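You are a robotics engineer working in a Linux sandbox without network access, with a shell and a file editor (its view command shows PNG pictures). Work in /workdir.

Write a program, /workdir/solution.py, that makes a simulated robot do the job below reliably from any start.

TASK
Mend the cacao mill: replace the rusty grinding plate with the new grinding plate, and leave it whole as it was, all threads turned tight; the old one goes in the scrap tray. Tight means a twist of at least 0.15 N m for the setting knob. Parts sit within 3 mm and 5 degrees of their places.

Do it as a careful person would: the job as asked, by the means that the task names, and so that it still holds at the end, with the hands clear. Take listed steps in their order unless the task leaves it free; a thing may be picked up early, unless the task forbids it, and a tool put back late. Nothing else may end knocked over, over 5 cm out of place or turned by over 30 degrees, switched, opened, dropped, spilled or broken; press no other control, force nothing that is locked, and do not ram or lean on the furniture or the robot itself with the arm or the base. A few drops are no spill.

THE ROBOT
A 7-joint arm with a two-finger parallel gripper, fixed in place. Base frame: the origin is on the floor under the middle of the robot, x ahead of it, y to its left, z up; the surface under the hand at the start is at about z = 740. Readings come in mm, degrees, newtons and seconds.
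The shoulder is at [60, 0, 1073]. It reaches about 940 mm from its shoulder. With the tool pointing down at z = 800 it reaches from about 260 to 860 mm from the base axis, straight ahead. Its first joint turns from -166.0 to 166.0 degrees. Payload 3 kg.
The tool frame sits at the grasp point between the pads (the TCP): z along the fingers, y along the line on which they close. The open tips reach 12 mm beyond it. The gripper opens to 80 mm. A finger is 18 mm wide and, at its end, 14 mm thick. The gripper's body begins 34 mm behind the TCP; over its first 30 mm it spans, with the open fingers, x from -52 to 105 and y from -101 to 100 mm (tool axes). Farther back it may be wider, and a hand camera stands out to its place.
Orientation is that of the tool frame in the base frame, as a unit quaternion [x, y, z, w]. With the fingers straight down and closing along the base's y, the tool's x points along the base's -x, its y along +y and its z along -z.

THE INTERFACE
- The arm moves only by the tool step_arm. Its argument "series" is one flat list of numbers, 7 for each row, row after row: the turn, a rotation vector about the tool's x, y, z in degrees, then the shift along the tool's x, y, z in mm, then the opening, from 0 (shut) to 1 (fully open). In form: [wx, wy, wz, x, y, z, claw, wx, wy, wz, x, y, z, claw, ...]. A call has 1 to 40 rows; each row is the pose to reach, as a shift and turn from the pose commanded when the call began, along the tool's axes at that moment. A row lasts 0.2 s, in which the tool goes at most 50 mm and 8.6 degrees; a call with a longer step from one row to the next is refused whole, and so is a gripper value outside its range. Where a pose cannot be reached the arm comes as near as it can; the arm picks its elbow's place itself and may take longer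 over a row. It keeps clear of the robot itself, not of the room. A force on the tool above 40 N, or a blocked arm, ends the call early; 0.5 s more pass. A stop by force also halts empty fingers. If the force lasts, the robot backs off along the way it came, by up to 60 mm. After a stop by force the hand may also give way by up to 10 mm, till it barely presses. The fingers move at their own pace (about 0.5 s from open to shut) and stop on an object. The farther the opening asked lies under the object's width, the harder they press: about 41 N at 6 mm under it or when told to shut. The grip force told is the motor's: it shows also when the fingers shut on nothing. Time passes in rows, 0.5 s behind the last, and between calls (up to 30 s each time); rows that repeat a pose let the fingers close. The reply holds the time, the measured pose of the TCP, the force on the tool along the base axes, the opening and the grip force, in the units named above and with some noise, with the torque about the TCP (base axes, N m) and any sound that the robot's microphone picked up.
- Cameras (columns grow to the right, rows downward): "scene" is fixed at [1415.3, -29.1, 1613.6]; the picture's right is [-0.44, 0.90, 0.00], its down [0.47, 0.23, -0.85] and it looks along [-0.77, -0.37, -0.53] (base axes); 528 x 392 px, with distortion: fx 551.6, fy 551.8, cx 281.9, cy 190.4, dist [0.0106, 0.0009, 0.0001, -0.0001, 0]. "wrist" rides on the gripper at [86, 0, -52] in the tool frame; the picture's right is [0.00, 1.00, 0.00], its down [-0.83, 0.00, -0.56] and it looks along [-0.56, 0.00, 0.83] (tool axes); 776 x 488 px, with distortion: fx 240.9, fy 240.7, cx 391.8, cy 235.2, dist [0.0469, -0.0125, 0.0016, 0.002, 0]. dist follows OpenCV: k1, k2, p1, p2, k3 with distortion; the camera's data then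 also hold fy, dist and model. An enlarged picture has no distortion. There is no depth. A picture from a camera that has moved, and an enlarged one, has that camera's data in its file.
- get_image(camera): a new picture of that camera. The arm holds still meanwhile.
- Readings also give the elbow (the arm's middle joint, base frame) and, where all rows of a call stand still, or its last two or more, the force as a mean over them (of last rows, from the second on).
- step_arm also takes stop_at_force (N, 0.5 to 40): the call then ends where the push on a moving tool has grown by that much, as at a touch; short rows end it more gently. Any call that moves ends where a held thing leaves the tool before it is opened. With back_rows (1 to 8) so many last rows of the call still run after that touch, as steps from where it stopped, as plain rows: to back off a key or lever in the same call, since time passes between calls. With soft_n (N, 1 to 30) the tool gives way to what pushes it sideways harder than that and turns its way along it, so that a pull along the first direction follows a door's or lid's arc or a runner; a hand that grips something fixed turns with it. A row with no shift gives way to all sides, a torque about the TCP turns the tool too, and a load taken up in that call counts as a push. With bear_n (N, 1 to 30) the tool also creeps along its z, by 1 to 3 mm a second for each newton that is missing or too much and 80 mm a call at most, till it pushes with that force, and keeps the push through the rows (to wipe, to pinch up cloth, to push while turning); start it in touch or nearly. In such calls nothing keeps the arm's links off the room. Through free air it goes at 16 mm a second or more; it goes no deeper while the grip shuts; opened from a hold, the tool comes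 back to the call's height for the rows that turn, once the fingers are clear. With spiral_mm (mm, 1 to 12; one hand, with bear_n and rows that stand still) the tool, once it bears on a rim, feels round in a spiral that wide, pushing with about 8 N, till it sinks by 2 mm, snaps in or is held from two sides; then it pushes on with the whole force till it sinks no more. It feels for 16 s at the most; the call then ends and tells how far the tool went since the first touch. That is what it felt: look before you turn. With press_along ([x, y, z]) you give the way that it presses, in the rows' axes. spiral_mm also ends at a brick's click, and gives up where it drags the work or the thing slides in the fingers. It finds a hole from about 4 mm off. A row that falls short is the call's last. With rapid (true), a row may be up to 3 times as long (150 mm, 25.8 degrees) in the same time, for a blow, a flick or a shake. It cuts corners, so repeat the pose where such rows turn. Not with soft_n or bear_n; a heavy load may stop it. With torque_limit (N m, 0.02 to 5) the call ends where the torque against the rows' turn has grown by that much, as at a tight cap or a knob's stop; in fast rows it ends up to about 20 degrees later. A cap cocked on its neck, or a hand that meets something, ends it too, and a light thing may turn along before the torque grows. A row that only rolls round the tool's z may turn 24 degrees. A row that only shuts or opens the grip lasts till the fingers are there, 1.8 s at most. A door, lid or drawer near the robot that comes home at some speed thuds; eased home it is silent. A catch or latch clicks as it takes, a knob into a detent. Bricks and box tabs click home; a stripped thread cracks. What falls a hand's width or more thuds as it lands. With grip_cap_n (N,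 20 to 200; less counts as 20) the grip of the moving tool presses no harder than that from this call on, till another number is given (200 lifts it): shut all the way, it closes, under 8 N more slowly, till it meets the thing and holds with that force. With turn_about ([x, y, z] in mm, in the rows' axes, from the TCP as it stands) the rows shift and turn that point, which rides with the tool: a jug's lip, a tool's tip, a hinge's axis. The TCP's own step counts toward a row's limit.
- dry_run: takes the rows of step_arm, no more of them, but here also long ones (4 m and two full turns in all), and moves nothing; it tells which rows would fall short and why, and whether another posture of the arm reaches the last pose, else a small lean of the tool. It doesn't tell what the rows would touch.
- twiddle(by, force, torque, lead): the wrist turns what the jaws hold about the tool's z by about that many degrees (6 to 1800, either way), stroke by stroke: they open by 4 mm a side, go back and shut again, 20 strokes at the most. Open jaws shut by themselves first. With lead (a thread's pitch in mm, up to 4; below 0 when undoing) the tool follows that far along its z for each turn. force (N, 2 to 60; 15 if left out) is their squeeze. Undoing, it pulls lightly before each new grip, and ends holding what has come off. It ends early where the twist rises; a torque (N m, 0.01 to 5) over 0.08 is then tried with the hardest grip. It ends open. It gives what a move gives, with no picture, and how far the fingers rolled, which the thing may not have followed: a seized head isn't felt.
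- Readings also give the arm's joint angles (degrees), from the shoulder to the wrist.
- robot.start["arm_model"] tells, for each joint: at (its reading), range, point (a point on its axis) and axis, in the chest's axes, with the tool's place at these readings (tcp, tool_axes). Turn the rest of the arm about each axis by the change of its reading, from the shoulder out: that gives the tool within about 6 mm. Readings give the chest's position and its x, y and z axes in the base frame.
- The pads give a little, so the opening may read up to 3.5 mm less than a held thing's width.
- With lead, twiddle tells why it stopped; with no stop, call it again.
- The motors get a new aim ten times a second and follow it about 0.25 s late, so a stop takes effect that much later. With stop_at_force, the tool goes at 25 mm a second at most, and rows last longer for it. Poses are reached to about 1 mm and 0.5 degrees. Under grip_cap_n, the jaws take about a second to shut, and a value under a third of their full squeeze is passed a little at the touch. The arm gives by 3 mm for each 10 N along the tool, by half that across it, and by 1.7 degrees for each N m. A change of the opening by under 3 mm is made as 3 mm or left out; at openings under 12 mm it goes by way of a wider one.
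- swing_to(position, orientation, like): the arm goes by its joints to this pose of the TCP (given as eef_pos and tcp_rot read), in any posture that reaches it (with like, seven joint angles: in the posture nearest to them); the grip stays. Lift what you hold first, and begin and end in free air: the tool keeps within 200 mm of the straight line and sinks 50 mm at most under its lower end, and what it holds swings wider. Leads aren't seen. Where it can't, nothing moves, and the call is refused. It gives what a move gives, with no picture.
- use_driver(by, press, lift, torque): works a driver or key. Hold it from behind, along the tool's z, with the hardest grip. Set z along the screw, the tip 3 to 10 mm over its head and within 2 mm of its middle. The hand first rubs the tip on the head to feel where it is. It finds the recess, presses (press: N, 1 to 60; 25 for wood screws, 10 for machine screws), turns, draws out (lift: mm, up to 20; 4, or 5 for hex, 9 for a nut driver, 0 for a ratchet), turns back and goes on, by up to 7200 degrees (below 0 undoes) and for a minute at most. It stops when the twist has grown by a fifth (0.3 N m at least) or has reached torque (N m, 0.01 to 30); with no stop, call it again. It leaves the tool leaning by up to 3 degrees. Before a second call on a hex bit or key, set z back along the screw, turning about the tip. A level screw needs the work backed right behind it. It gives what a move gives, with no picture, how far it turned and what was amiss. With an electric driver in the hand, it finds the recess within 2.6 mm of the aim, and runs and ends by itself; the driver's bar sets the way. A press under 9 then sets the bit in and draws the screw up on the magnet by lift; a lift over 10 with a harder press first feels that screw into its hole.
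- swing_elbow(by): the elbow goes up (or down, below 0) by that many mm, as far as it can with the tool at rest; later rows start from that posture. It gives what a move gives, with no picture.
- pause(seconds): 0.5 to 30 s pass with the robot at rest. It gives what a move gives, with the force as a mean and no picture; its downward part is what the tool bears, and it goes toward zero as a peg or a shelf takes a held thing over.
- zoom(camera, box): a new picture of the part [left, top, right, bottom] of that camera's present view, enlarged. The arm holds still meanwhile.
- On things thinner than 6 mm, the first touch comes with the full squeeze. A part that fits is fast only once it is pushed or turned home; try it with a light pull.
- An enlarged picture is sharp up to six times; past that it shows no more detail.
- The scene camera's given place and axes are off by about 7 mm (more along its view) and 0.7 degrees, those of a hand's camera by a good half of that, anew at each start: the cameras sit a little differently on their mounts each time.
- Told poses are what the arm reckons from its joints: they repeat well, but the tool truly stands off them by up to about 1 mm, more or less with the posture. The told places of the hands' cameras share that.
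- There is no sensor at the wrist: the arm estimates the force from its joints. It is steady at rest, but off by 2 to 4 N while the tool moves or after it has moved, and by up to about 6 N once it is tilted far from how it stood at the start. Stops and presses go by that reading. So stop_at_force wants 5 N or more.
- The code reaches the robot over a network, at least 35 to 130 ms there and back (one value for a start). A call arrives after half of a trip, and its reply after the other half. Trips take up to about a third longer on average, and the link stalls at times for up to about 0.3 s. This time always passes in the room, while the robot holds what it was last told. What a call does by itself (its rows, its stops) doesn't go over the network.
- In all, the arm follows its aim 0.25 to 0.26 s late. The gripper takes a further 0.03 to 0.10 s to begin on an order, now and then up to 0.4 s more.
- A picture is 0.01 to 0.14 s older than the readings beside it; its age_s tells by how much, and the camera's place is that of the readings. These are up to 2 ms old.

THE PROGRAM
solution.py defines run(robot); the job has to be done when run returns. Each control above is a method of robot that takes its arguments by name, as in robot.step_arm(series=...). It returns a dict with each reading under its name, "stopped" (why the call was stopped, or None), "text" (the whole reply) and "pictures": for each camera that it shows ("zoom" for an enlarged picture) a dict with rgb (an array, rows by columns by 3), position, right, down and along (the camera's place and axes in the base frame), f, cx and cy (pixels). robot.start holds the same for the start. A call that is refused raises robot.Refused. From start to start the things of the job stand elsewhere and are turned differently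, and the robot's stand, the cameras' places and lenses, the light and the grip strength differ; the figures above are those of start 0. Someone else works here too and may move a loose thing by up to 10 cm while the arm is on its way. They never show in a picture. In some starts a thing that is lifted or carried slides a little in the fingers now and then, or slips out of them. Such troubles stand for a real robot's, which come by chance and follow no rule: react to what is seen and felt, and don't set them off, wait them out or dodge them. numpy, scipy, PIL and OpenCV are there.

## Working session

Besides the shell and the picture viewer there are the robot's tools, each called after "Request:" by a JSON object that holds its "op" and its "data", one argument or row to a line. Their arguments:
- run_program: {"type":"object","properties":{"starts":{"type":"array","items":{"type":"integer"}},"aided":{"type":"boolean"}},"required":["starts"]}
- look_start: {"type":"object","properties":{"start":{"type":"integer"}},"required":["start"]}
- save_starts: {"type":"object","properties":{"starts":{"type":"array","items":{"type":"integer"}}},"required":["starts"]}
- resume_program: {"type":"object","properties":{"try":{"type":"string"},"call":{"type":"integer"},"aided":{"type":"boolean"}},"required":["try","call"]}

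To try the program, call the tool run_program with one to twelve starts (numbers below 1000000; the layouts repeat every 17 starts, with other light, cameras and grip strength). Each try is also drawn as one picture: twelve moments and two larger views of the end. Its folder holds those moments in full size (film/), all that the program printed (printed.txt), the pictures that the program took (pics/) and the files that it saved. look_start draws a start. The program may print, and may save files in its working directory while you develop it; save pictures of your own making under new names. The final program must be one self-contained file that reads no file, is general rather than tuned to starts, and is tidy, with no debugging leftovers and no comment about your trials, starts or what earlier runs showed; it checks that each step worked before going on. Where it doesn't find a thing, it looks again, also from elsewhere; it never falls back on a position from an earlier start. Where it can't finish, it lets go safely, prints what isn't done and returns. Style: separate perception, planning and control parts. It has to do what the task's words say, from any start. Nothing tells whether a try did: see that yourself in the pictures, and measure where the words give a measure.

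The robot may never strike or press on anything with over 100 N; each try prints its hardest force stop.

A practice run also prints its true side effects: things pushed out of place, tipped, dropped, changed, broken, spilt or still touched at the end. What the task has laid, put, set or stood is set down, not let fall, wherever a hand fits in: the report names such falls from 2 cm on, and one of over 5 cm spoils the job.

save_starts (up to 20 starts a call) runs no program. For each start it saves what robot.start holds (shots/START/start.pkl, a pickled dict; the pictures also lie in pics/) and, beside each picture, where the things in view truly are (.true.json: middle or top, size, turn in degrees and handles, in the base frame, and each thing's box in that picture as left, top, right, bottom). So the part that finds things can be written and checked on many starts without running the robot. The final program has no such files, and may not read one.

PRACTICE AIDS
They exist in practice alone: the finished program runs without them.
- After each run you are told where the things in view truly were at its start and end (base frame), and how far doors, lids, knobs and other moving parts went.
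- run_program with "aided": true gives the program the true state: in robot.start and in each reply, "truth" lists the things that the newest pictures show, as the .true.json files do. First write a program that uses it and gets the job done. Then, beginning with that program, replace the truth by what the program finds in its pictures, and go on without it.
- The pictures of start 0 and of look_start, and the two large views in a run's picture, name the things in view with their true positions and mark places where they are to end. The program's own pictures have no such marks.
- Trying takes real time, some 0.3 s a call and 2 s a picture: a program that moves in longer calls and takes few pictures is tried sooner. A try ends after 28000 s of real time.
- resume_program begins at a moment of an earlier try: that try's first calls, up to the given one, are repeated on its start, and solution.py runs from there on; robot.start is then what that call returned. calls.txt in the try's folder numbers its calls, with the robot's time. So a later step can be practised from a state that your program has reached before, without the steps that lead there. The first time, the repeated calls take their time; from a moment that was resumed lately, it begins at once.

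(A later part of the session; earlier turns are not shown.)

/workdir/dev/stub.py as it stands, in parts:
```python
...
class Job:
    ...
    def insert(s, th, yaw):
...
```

```bash
cd /workdir; cat dev/stub.py; cat dev/ov.py dev/mont.py
```

```text
import pickle
TN = {KNOB: 'setting knob', CRANK: 'mill crank', RUNNER: 'mill runner', OLD_PLATE: 'rusty grinding plate', NEW_PLATE: 'grinding plate', TRAY: 'scrap tray', STAND: 'cacao mill stand', LEAFLET: 'leaflet'}
TC = {KNOB: (0, 0, 12), CRANK: (39.5, 0, 23), RUNNER: (0, 0, 37.5), OLD_PLATE: (0, 0, 8), NEW_PLATE: (0, 0, 8), TRAY: (0, 0, 10), STAND: (0, 0, 78)}
LOG = []
np.set_printoptions(suppress=True)
class Job:
    def __init__(s, robot):
        s.robot = robot; s.arm = Arm(robot); s.bench = Bench(); s.kin = Kinematics(robot.start); s.plan = Planner(s.kin, s.bench)
        s.T = {}; s.note(robot.start); s.held = None; s.t = 0
        r = s.arm.read
        def read(rep):
            r(rep); s.t = rep['t']
            extra = [l for l in rep['text'].split('\n') if l.startswith(('sound', 'heard', 'micro'))]
            if (rep['stopped'] and 'as much as was asked' not in rep['stopped']) or extra: print('   !!', rep['t'], rep['stopped'], extra)
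        s.arm.read = read
    def note(s, rep):
        for t in rep.get('truth', []): s.T[t['name']] = t
    def true(s, th):
        t = s.T[TN[th]]
        R = turn('z', t['yaw'])
        if th is CRANK: R = R @ turn('y', t['tilt'])
        if th is NEW_PLATE and t['tilt'] > 3: R = Rotation.from_rotvec(-t['tilt'] * heading(s.myaw), degrees=True).as_matrix() @ R
        return Pose(np.array(t['centre']) - R @ TC[th], R)
    def shot(s, tag, P=None, size=None):
        if P is None: rep = s.robot.get_image(camera='wrist'); pic = rep['pictures']['wrist']
        else:
            d = (s.arm.pose.inverse() @ P) - CAMERA_AT; z = d @ [-0.5618, 0, 0.8273]
            u, v = 391.8 + 240.9 * d[1] / z, 235.2 + 240.9 * (d @ [-0.8273, 0, -0.5618]) / z
            h = min(240, max(41, 240.9 * size / z)); w = h * 776 / 488
            u = np.clip(u, w, 776 - w); v = np.clip(v, h, 488 - h)
            rep = s.robot.zoom(camera='wrist', box=[int(u - w), int(v - h), int(u + w), int(v + h)]); pic = rep['pictures']['zoom']
        s.note(rep)
        pic = dict(pic); pic['rgb'] = cv2.imencode('.png', pic['rgb'][:, :, ::-1])[1]
        LOG.append(dict(tag=tag, pic=pic, truth=dict(s.T), p=s.arm.pose.p, R=s.arm.pose.R, opening=s.arm.opening, q=s.arm.joints))
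    def say(s, *a):
        print('%6.1f' % s.t, *a, 'tcp', s.arm.pose.p.round(1), s.arm.pose.hand_angles.round(1), 'q', s.arm.joints.round().astype(int), 'F', s.arm.force.round(1), 'o', s.arm.opening, 'gap %d' % s.plan.arm_gaps(s.arm.joints[None])[0])
    def inhand(s, tag):
        th = s.held; s.shot(tag + ' ' + th.name, s.arm.pose @ s.hold @ [0, 0, 10 if th is not RUNNER else 30], 42)
        e = s.arm.pose @ s.hold; t = s.T[TN[th]]
        print('       held', tag, th.name, 'err', (np.array(t['centre']) - e @ TC[th]).round(1), 'yaw', round(wrap(t['yaw'] - e.yaw)), 'tilt', t['tilt'], round(e.tilt, 1))
    def balls(s):
        b = hand_balls(s.arm.opening)
        if s.held:
            c = np.array(s.held.balls, float); c[:, :3] = s.hold @ c[:, :3]; b = np.vstack([b, c])
        return b
    def travel(s, goal):
        a = s.arm
        y = s.kin.bearing(a.pose.p) - a.joints[6]; y += wrap(a.aim.hand_angles[0] - y)
        path = s.plan.route(a.aim, y, goal, s.balls())
        if not a.follow(path + [goal]): s.say('travel fell short', goal.p.round(), goal.hand_angles.round()); raise Trouble('travel')
    def grips(s, th, at, leans=None):
        return [Pose.hand(at @ [0, 0, th.grip_height + 0.1 * abs(l) * (th is RUNNER)], at.yaw + y, l) for y in th.grip_yaws for l in (leans or th.leans)]
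    def lift_of(s, th): return SPINDLE_TOP - th.seat + 12
    def pick(s, th, g, hover, opening):
        a = s.arm; a.claw = opening / 80
        s.travel(g.raised(hover)); s.shot('hover ' + th.name, s.bench.where[th] @ [0, 0, 12 if th is not RUNNER else 50], 60)
        t = s.true(th); old = s.bench.where[th]
        if apart(t.p, old.p) > 2.5: print('   MOVED', th.name, (t.p - old.p).round(), t.tilt); s.bench.where[th] = t; return False
        a.line(g.raised(25)); a.feel(g, 3); a.settle(g); s.shot('at ' + th.name, s.bench.where[th] @ [0, 0, 12 if th is not RUNNER else 50], 45)
        t = s.true(th)
        if apart(t.p, old.p) > 2.5: print('   MOVED late', th.name, (t.p - old.p).round(), t.tilt); s.bench.where[th] = t; a.line(g.raised(hover)); return False
        if th is KNOB and s.bench.on_mill(th):
            for k in range(4):
                r = a.twiddle(by=-1080, lead=-THREAD_PITCH, force=30); s.say('twiddle', r['stopped'], r.get('fingers rolled'))
                if r['stopped']: break
            a.jaws(0); s.shot('off'); at = s.true(th)
        else:
            a.jaws(0); s.shot('gripped ' + th.name, s.bench.where[th] @ [0, 0, 12 if th is not RUNNER else 50], 45); at = s.true(th)
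        s.say('gripped', th.name)
        s.hold = a.pose.inverse() @ at; s.held = th; del s.bench.where[th]
        return True
    def mill_pick(s, th):
        at = s.bench.where[th]; G = s.grips(th, at); h = s.lift_of(th)
        c = s.plan.costs([[g, g.raised(h)] for g in G], th.width + 20, ignore=(th, STAND, RUNNER, OLD_PLATE, NEW_PLATE))
        if th is CRANK: c[1] += 1
        if th is RUNNER: c += [abs(g.hand_angles[1]) / 15 for g in G]
        if th is KNOB: c += [abs(wrap(g.hand_angles[0] - s.kin.bearing(g.p) - 45)) / 90 for g in G]
        g = G[s.plan.cheapest(c, th.name)]; print('cost', c.min())
        s.pick(th, g, max(h, 45), min(80, th.width + 24))
        s.arm.line(s.arm.aim.raised(h if th is not KNOB else 25), 7); s.inhand('lifted')
        s.yaw0 = getattr(s, 'yaw0', {}); s.yaw0[th] = at.yaw
    def park(s, th):
        b = s.bench; M = b.where[STAND]; now = s.arm.pose @ s.hold
        obs = b.obstacles(); C = []
        for x, y in itertools.product(range(-370, 371, 20), range(-175, 100, 20)):
            p = Pose.level(M.p, s.myaw) @ [x, y, 0]
            if not 420 < np.hypot(*p[:2]) < 860: continue
            for dy in ((0,) if th is not CRANK else (0, 45, -45, 90, -90)):
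                P = Pose.level(p, now.yaw + dy)
                f = np.array(th.footprint, float); pts = P @ np.c_[f[:, :2], np.full(len(f), 5)]
                loc = Pose.level(M.p, s.myaw).inverse() @ pts
                edge = (np.minimum(np.minimum(400 - abs(loc[:, 0]), loc[:, 1] + 205), 125 - loc[:, 1]) - f[:, 2]).min()
                gap = clearance(pts, f[:, 2], obs)
                if edge < 15 or gap < 30: continue
                c = apart(p, now.p) / 200 + (max(0, 70 - gap) / 25) ** 2 + (max(0, 45 - edge) / 20) ** 2 + abs(dy) / 180
                if NEW_PLATE in b.where: c += (max(0, 150 - apart(p, b.where[NEW_PLATE].p)) / 30) ** 2
                C.append((c, P))
        C.sort(key=lambda c: c[0]); C = C[:200]
        G = [P @ s.hold.inverse() for _, P in C]
        c = s.plan.costs([[g, g.raised(50)] for g in G], th.width + 24) + [c for c, _ in C]
        k = s.plan.cheapest(c, 'park'); print('park cost', c[k], (Pose.level(M.p, s.myaw).inverse() @ C[k][1].p).round())
        s.put(th, C[k][1], 40)
    def put(s, th, P, hover):
        a = s.arm; g = P @ s.hold.inverse()
        s.travel(g.raised(hover)); s.inhand('over spot')
        a.line(g.raised(8)); ok = a.feel(g.raised(-5)); s.say('down', ok, round(a.pose.p[2] - g.p[2], 1))
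        a.jaws(min(80, th.width + 20)); s.held = None
        a.line(a.aim.raised(hover + 10)); s.shot('left ' + th.name, P @ [0, 0, 12 if th is not RUNNER else 50], 60); s.bench.where[th] = s.true(th)
        print('       placed err', (s.bench.where[th].p - P.p).round(1), s.T[TN[th]]['tilt'])
    def bench_pick(s, th, yaws):
        for _ in range(3):
            at = s.bench.where[th]; O = []; h = s.lift_of(th)
            for g in s.grips(th, at):
                for y in yaws:
                    d = s.bench.seat(th, y if y is not None else at.yaw) @ at.inverse() @ g; O.append((g, d))
            c = s.plan.costs([[g, g.raised(45)] for g, d in O], min(80, th.width + 24), ignore=(th,))
            c += s.plan.costs([[d, d.raised(h)] for g, d in O], min(80, th.width + 24), ignore=(th, STAND, RUNNER, OLD_PLATE, NEW_PLATE))
            if th is CRANK: c[1] += 1
            if th is RUNNER: c += [abs(g.hand_angles[1]) / 15 for g, d in O]
            if th is KNOB: c += [abs(wrap(d.hand_angles[0] - s.kin.bearing(d.p) - 45)) / 90 for g, d in O]
            c += [abs(s.kin.wound_yaw(g) - s.kin.wound_yaw(d)) / 180 for g, d in O]
            k = s.plan.cheapest(c, th.name); g, d = O[k]; print('cost', c[k])
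            if s.pick(th, g, 45, min(80, th.width + 24)): break
        s.arm.line(s.arm.aim.raised(40), 10); s.inhand('lifted')
        return (d @ g.inverse() @ at).yaw
    def insert(s, th, yaw):
        a = s.arm; P = s.bench.seat(th, yaw); g = P @ s.hold.inverse(); h = s.lift_of(th)
        s.travel(g.raised(h)); a.settle(g.raised(h)); s.inhand('over mill'); s.shot('over mill wide')
        a.settle(g.raised(h - 9))
        ok = a.feel(g.raised(-4), 2.5); s.say('inserted', th.name, ok, round(a.pose.p[2] - g.p[2], 1)); s.inhand('in')
        for k in range(3):
            if a.pose.p[2] - g.p[2] < (2 if th is not KNOB else 10): break
            a.spiral(3); s.say('spiral', round(a.pose.p[2] - g.p[2], 1)); s.inhand('spiral')
        if th is KNOB:
            for k in range(4):
                r = a.twiddle(by=1080, lead=THREAD_PITCH, force=30, torque=0.3); s.say('twiddle', r['stopped'], r.get('fingers rolled'), r['wrist_torque']); s.shot('screwed'); print([(s.T[n]['centre'], s.T[n]['yaw'], s.T[n]['tilt']) for n in ('setting knob', 'mill crank')])
                if r['stopped']: break
        a.jaws(min(80, th.width + 20)); s.held = None
        a.line(a.aim.raised(max(h, 45))); s.shot('seated ' + th.name, P @ [0, 0, 12 if th is not RUNNER else 50], 60); s.bench.where[th] = s.true(th)
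        print('       seated err', (s.bench.where[th].p - P.p).round(1), round(wrap(s.bench.where[th].yaw - yaw)), s.T[TN[th]]['tilt'])
    def run(s):
        b = s.bench; a = s.arm
        m = s.T['mill runner']; s.myaw = m['yaw']; M = b.where[STAND] = Pose.level(m['centre'][:2] + [752], m['yaw'])
        for th in (KNOB, CRANK, RUNNER, OLD_PLATE, NEW_PLATE): b.where[th] = s.true(th)
        b.where[TRAY] = Pose.level(s.T['scrap']['top'][:2] + [752], s.T['scrap']['yaw'])
        def leaf():
            if 'leaflet' in s.T:
                t = s.T['leaflet']; b.where[LEAFLET] = Pose.level(t['centre'][:2] + [740], t['yaw'] + 180) @ Pose((0, 96, 0))
        leaf()
        P, c = s.plan.viewpoints(M @ [100, 0, 0], 430, leans=(-20, -10, 0))
        c += [abs(wrap(p.hand_angles[0] - s.myaw - 90)) / 30 for p in P]
        s.travel(P[s.plan.cheapest(c, 'survey')]); s.shot('survey'); s.say('survey'); leaf()
        P, c = s.plan.viewpoints(M.p, 270); used = []
        for k in range(4):
            cc = c + [sum(3 * math.exp(-(p.angle_to(u) / 70) ** 2) for u in used) for p in P]
            used.append(P[s.plan.cheapest(cc, 'view')])
        for p in sorted(used, key=s.kin.wound_yaw):
            s.travel(p); s.shot('calib'); s.shot('calibzoom', M @ [0, 0, 30], 125); s.say('calib'); leaf()
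        s.shot('fingers', a.pose.p, 40)
        for th in (KNOB, CRANK, RUNNER): s.mill_pick(th); s.park(th)
        s.mill_pick(OLD_PLATE)
        t = s.T['scrap']; b.where[TRAY] = Pose.level(t['top'][:2] + [752], t['yaw'])
        O = [Pose.level(b.where[TRAY].p + 4 * UP, y) for y in range(0, 360, 10)]; G = [P @ s.hold.inverse() for P in O]
        c = s.plan.costs([[g, g.raised(50)] for g in G], 80, ignore=(TRAY,)) + [abs(s.kin.wound_yaw(g) - s.kin.wound_yaw(a.pose)) / 180 for g in G]
        print('tray cost', c.min()); s.put(OLD_PLATE, O[s.plan.cheapest(c, 'tray')], 50)
        b.where[NEW_PLATE] = at = s.true(NEW_PLATE)
        if at.tilt > 3:
            G = [Pose.hand(at @ [0, 0, 15], s.myaw + y, l) for y in (90, 270) for l in (-20, -10, 0, 10, 20)]
            G = [g for g in G if abs(g.R[:, 2] @ at.R[:, 2]) > 0.93]
            c = s.plan.costs([[g, g.raised(45)] for g in G], 80, ignore=(NEW_PLATE,))
            s.pick(NEW_PLATE, G[s.plan.cheapest(c, 'tilted')], 45, 80); a.line(a.aim.raised(40)); s.inhand('lifted'); s.park(NEW_PLATE)
        s.insert(NEW_PLATE, s.bench_pick(NEW_PLATE, [s.myaw + k for k in (0, 90, 180, 270)]))
        for th in (RUNNER, CRANK): s.insert(th, s.bench_pick(th, [s.myaw]))
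        s.insert(KNOB, s.bench_pick(KNOB, [None]))

def run(robot):
    try: Job(robot).run()
    except Exception:
        import traceback, sys; traceback.print_exc(file=sys.stdout)
    print('END')
    pickle.dump(LOG, open('log.pkl', 'wb'))
import json,numpy as np,cv2
def load(f):
    c={a:(np.array(b) if isinstance(b,list) else b) for a,b in json.load(open(f[:-3]+'json')).items()}
    c['rgb']=cv2.imread(f)[:,:,::-1].copy(); return c
import sys
from PIL import Image, ImageDraw
out=sys.argv[1]; cols=int(sys.argv[2]); sc=float(sys.argv[3]); ims=[Image.open(f).convert('RGB') for f in sys.argv[4:]]
ims=[i.resize((int(i.width*sc),int(i.height*sc)),Image.LANCZOS) for i in ims]
w=max(i.width for i in ims); h=max(i.height for i in ims)
M=Image.new('RGB',(w*cols,h*((len(ims)+cols-1)//cols)))
for k,i in enumerate(ims):
    M.paste(i,((k%cols)*w,(k//cols)*h)); ImageDraw.Draw(M).text(((k%cols)*w+3,(k//cols)*h+3),sys.argv[4+k].split('/')[-1],fill=(255,0,255))
M.save(out)
```

```bash
cd /workdir; ls shots/0 shots/0/pics; cat shots/0/pics/*scene.true.json | head -c 3000; echo; python dev/mont.py /tmp/m.png 4 0.9 $(for i in 0 1 2 3 4 5 6 7 8 9 10 11; do ls shots/$i/pics/*scene.png; done)
```

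```text
shots/0:
pics
start.pkl

shots/0/pics:
000_scene.json
000_scene.png
000_scene.true.json
000_wrist.json
000_wrist.png
000_wrist.true.json
{"time_s": 0.0, "things": [{"name": "grinding plate", "centre": [469.0, -557.0, 760.0], "size": [56.0, 56.0, 16.0], "yaw": -30.0, "tilt": 0, "foot_top_z": [752.0, 768.0], "box": [250, 239, 261, 255]}, {"name": "mill runner", "centre": [605.0, -467.0, 851.0], "size": [56.0, 56.0, 75.0], "yaw": -180.0, "tilt": 0, "foot_top_z": [814.0, 889.0], "box": [255, 255, 281, 283]}, {"name": "copper hopper", "centre": [605.0, -467.0, 850.0], "size": [59.0, 56.0, 40.0], "yaw": -180.0, "tilt": 0, "foot_top_z": [830.0, 870.0], "box": [254, 248, 282, 276]}, {"name": "mill crank", "centre": [565.0, -467.0, 898.0], "size": [108.0, 30.0, 46.0], "yaw": -180.0, "tilt": 2, "foot_top_z": [874.0, 923.0], "box": [258, 213, 290, 257]}, {"name": "setting knob", "centre": [605.0, -467.0, 905.0], "size": [29.0, 29.0, 24.0], "yaw": -180.0, "tilt": 0, "foot_top_z": [893.0, 917.0], "box": [260, 232, 274, 249]}, {"name": "rusty grinding plate", "centre": [605.0, -467.0, 806.0], "size": [56.0, 56.0, 16.0], "yaw": -180.0, "tilt": 0, "foot_top_z": [798.0, 814.0], "box": [255, 276, 281, 288]}, {"name": "scrap", "top": [325.0, -427.0, 756.0], "size": [114.0, 114.0], "yaw": -180.0}, {"name": "scrap tray", "centre": [325.0, -427.0, 762.0], "size": [120.0, 120.0, 20.0], "yaw": -180.0, "tilt": 0, "foot_top_z": [752.0, 772.0], "box": [302, 209, 361, 249]}, {"name": "folded teal t-shirt", "centre": [32.0, -413.0, 771.0], "size": [189.0, 229.0, 21.0], "yaw": -179.0, "tilt": 0, "foot_top_z": [761.0, 782.0], "box": [332, 155, 414, 197]}, {"name": "folded white t-shirt", "centre": [35.0, -411.0, 750.0], "size": [189.0, 229.0, 21.0], "yaw": 179.0, "tilt": 0, "foot_top_z": [738.0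, 762.0], "box": [332, 176, 415, 205]}]}
```

View /tmp/m.png

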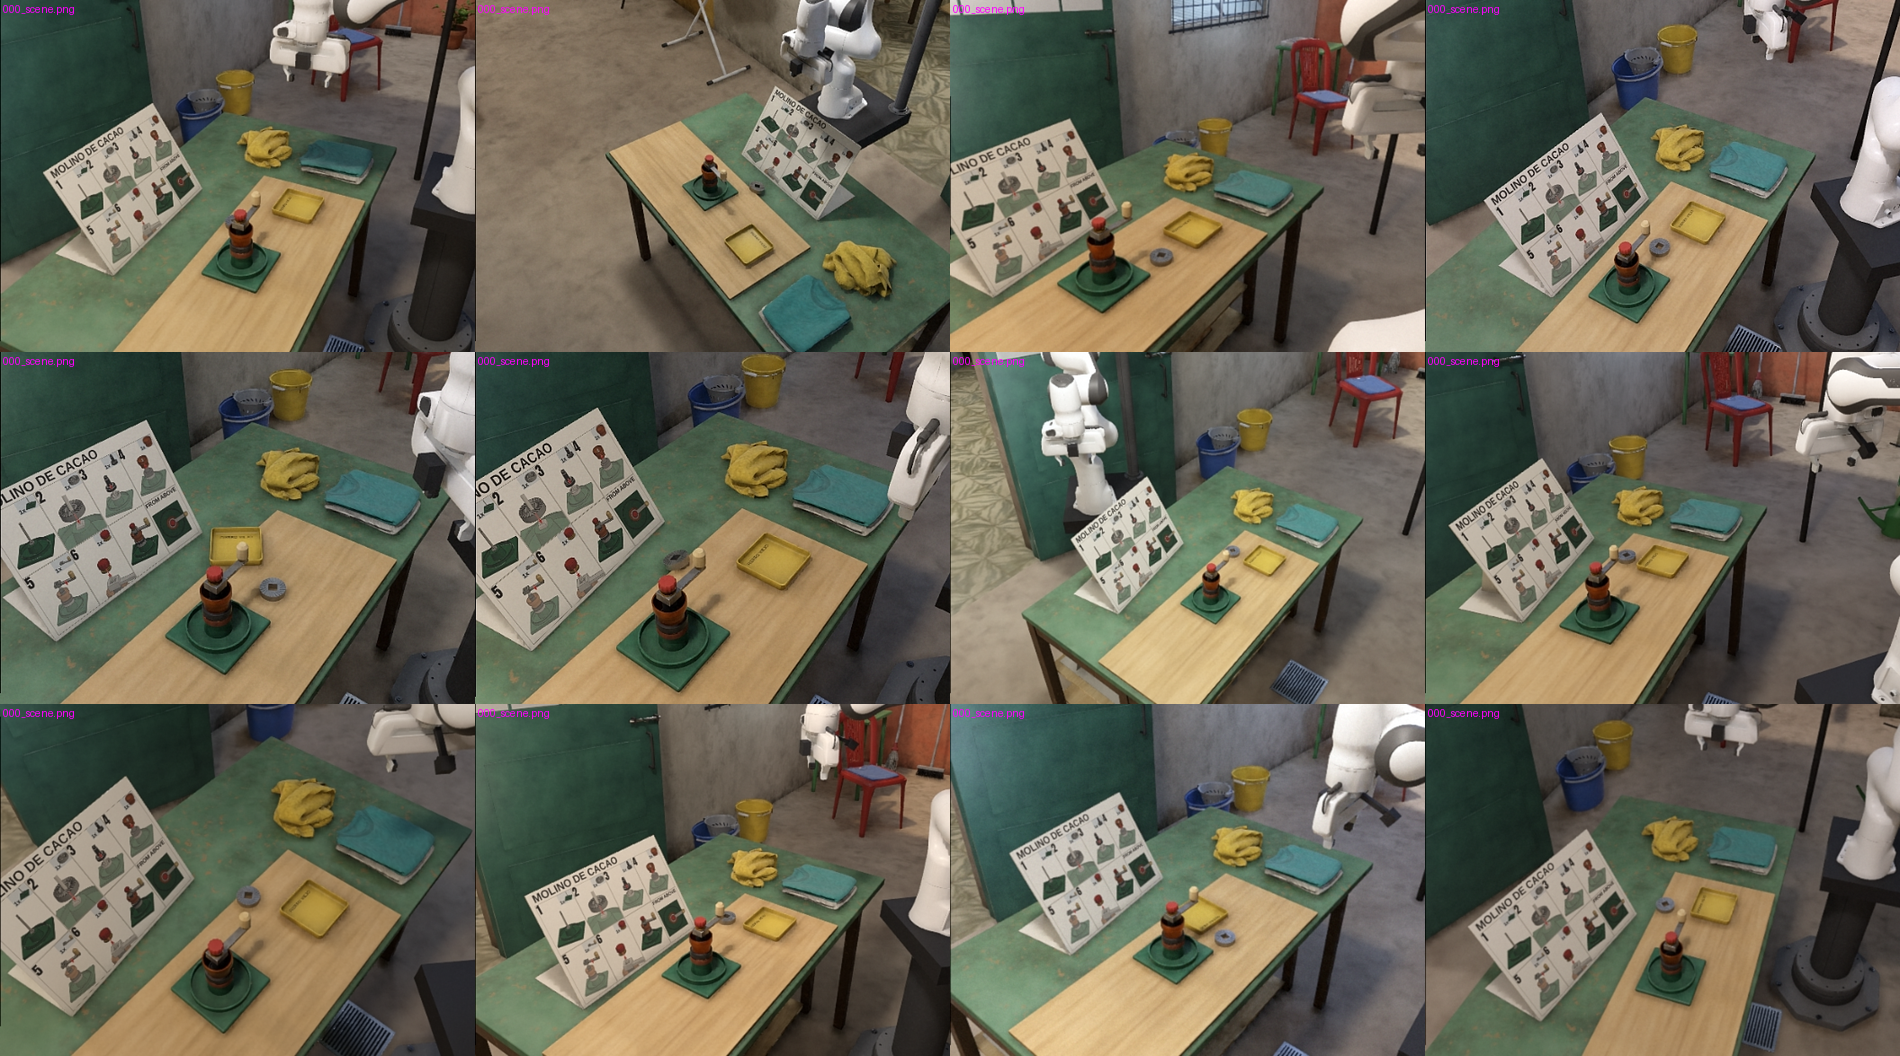

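```bash
cd /workdir; cat > dev/logs.py <<'E'
import pickle,cv2,numpy as np
def load(f):
    L=pickle.load(open(f if f.endswith('pkl') else f+'/log.pkl','rb'))
    for e in L:
        e['pic']=dict(e['pic']); e['pic']['rgb']=cv2.imdecode(e['pic']['rgb'],1)[:,:,::-1].copy()
    return L
def sheet(ims,labels,out,cols=4,w=480):
    t=[]
    for im,l in zip(ims,labels):
        im=cv2.resize(np.ascontiguousarray(im[:,:,::-1]),(w,int(w*im.shape[0]/im.shape[1])),interpolation=cv2.INTER_AREA)
        cv2.putText(im,l,(3,14),0,0.5,(255,0,255),1); t.append(im)
    h=max(i.shape[0] for i in t); M=np.zeros((h*((len(t)+cols-1)//cols),w*cols,3),np.uint8)
    for k,i in enumerate(t): M[(k//cols)*h:(k//cols)*h+i.shape[0],(k%cols)*w:(k%cols+1)*w]=i
    cv2.imwrite(out,M)
E
python - <<'E'
import sys; sys.path.insert(0,'dev')
from logs import *
L=load('runs/010_start4'); print(len(L))
sheet([e['pic']['rgb'] for e in L[:36]],['%d '%k+e['tag'] for k,e in enumerate(L[:36])],'/tmp/a.png',6,330)
sheet([e['pic']['rgb'] for e in L[36:]],['%d '%(k+36)+e['tag'] for k,e in enumerate(L[36:])],'/tmp/b.png',6,330)
E
```

```text
69
```

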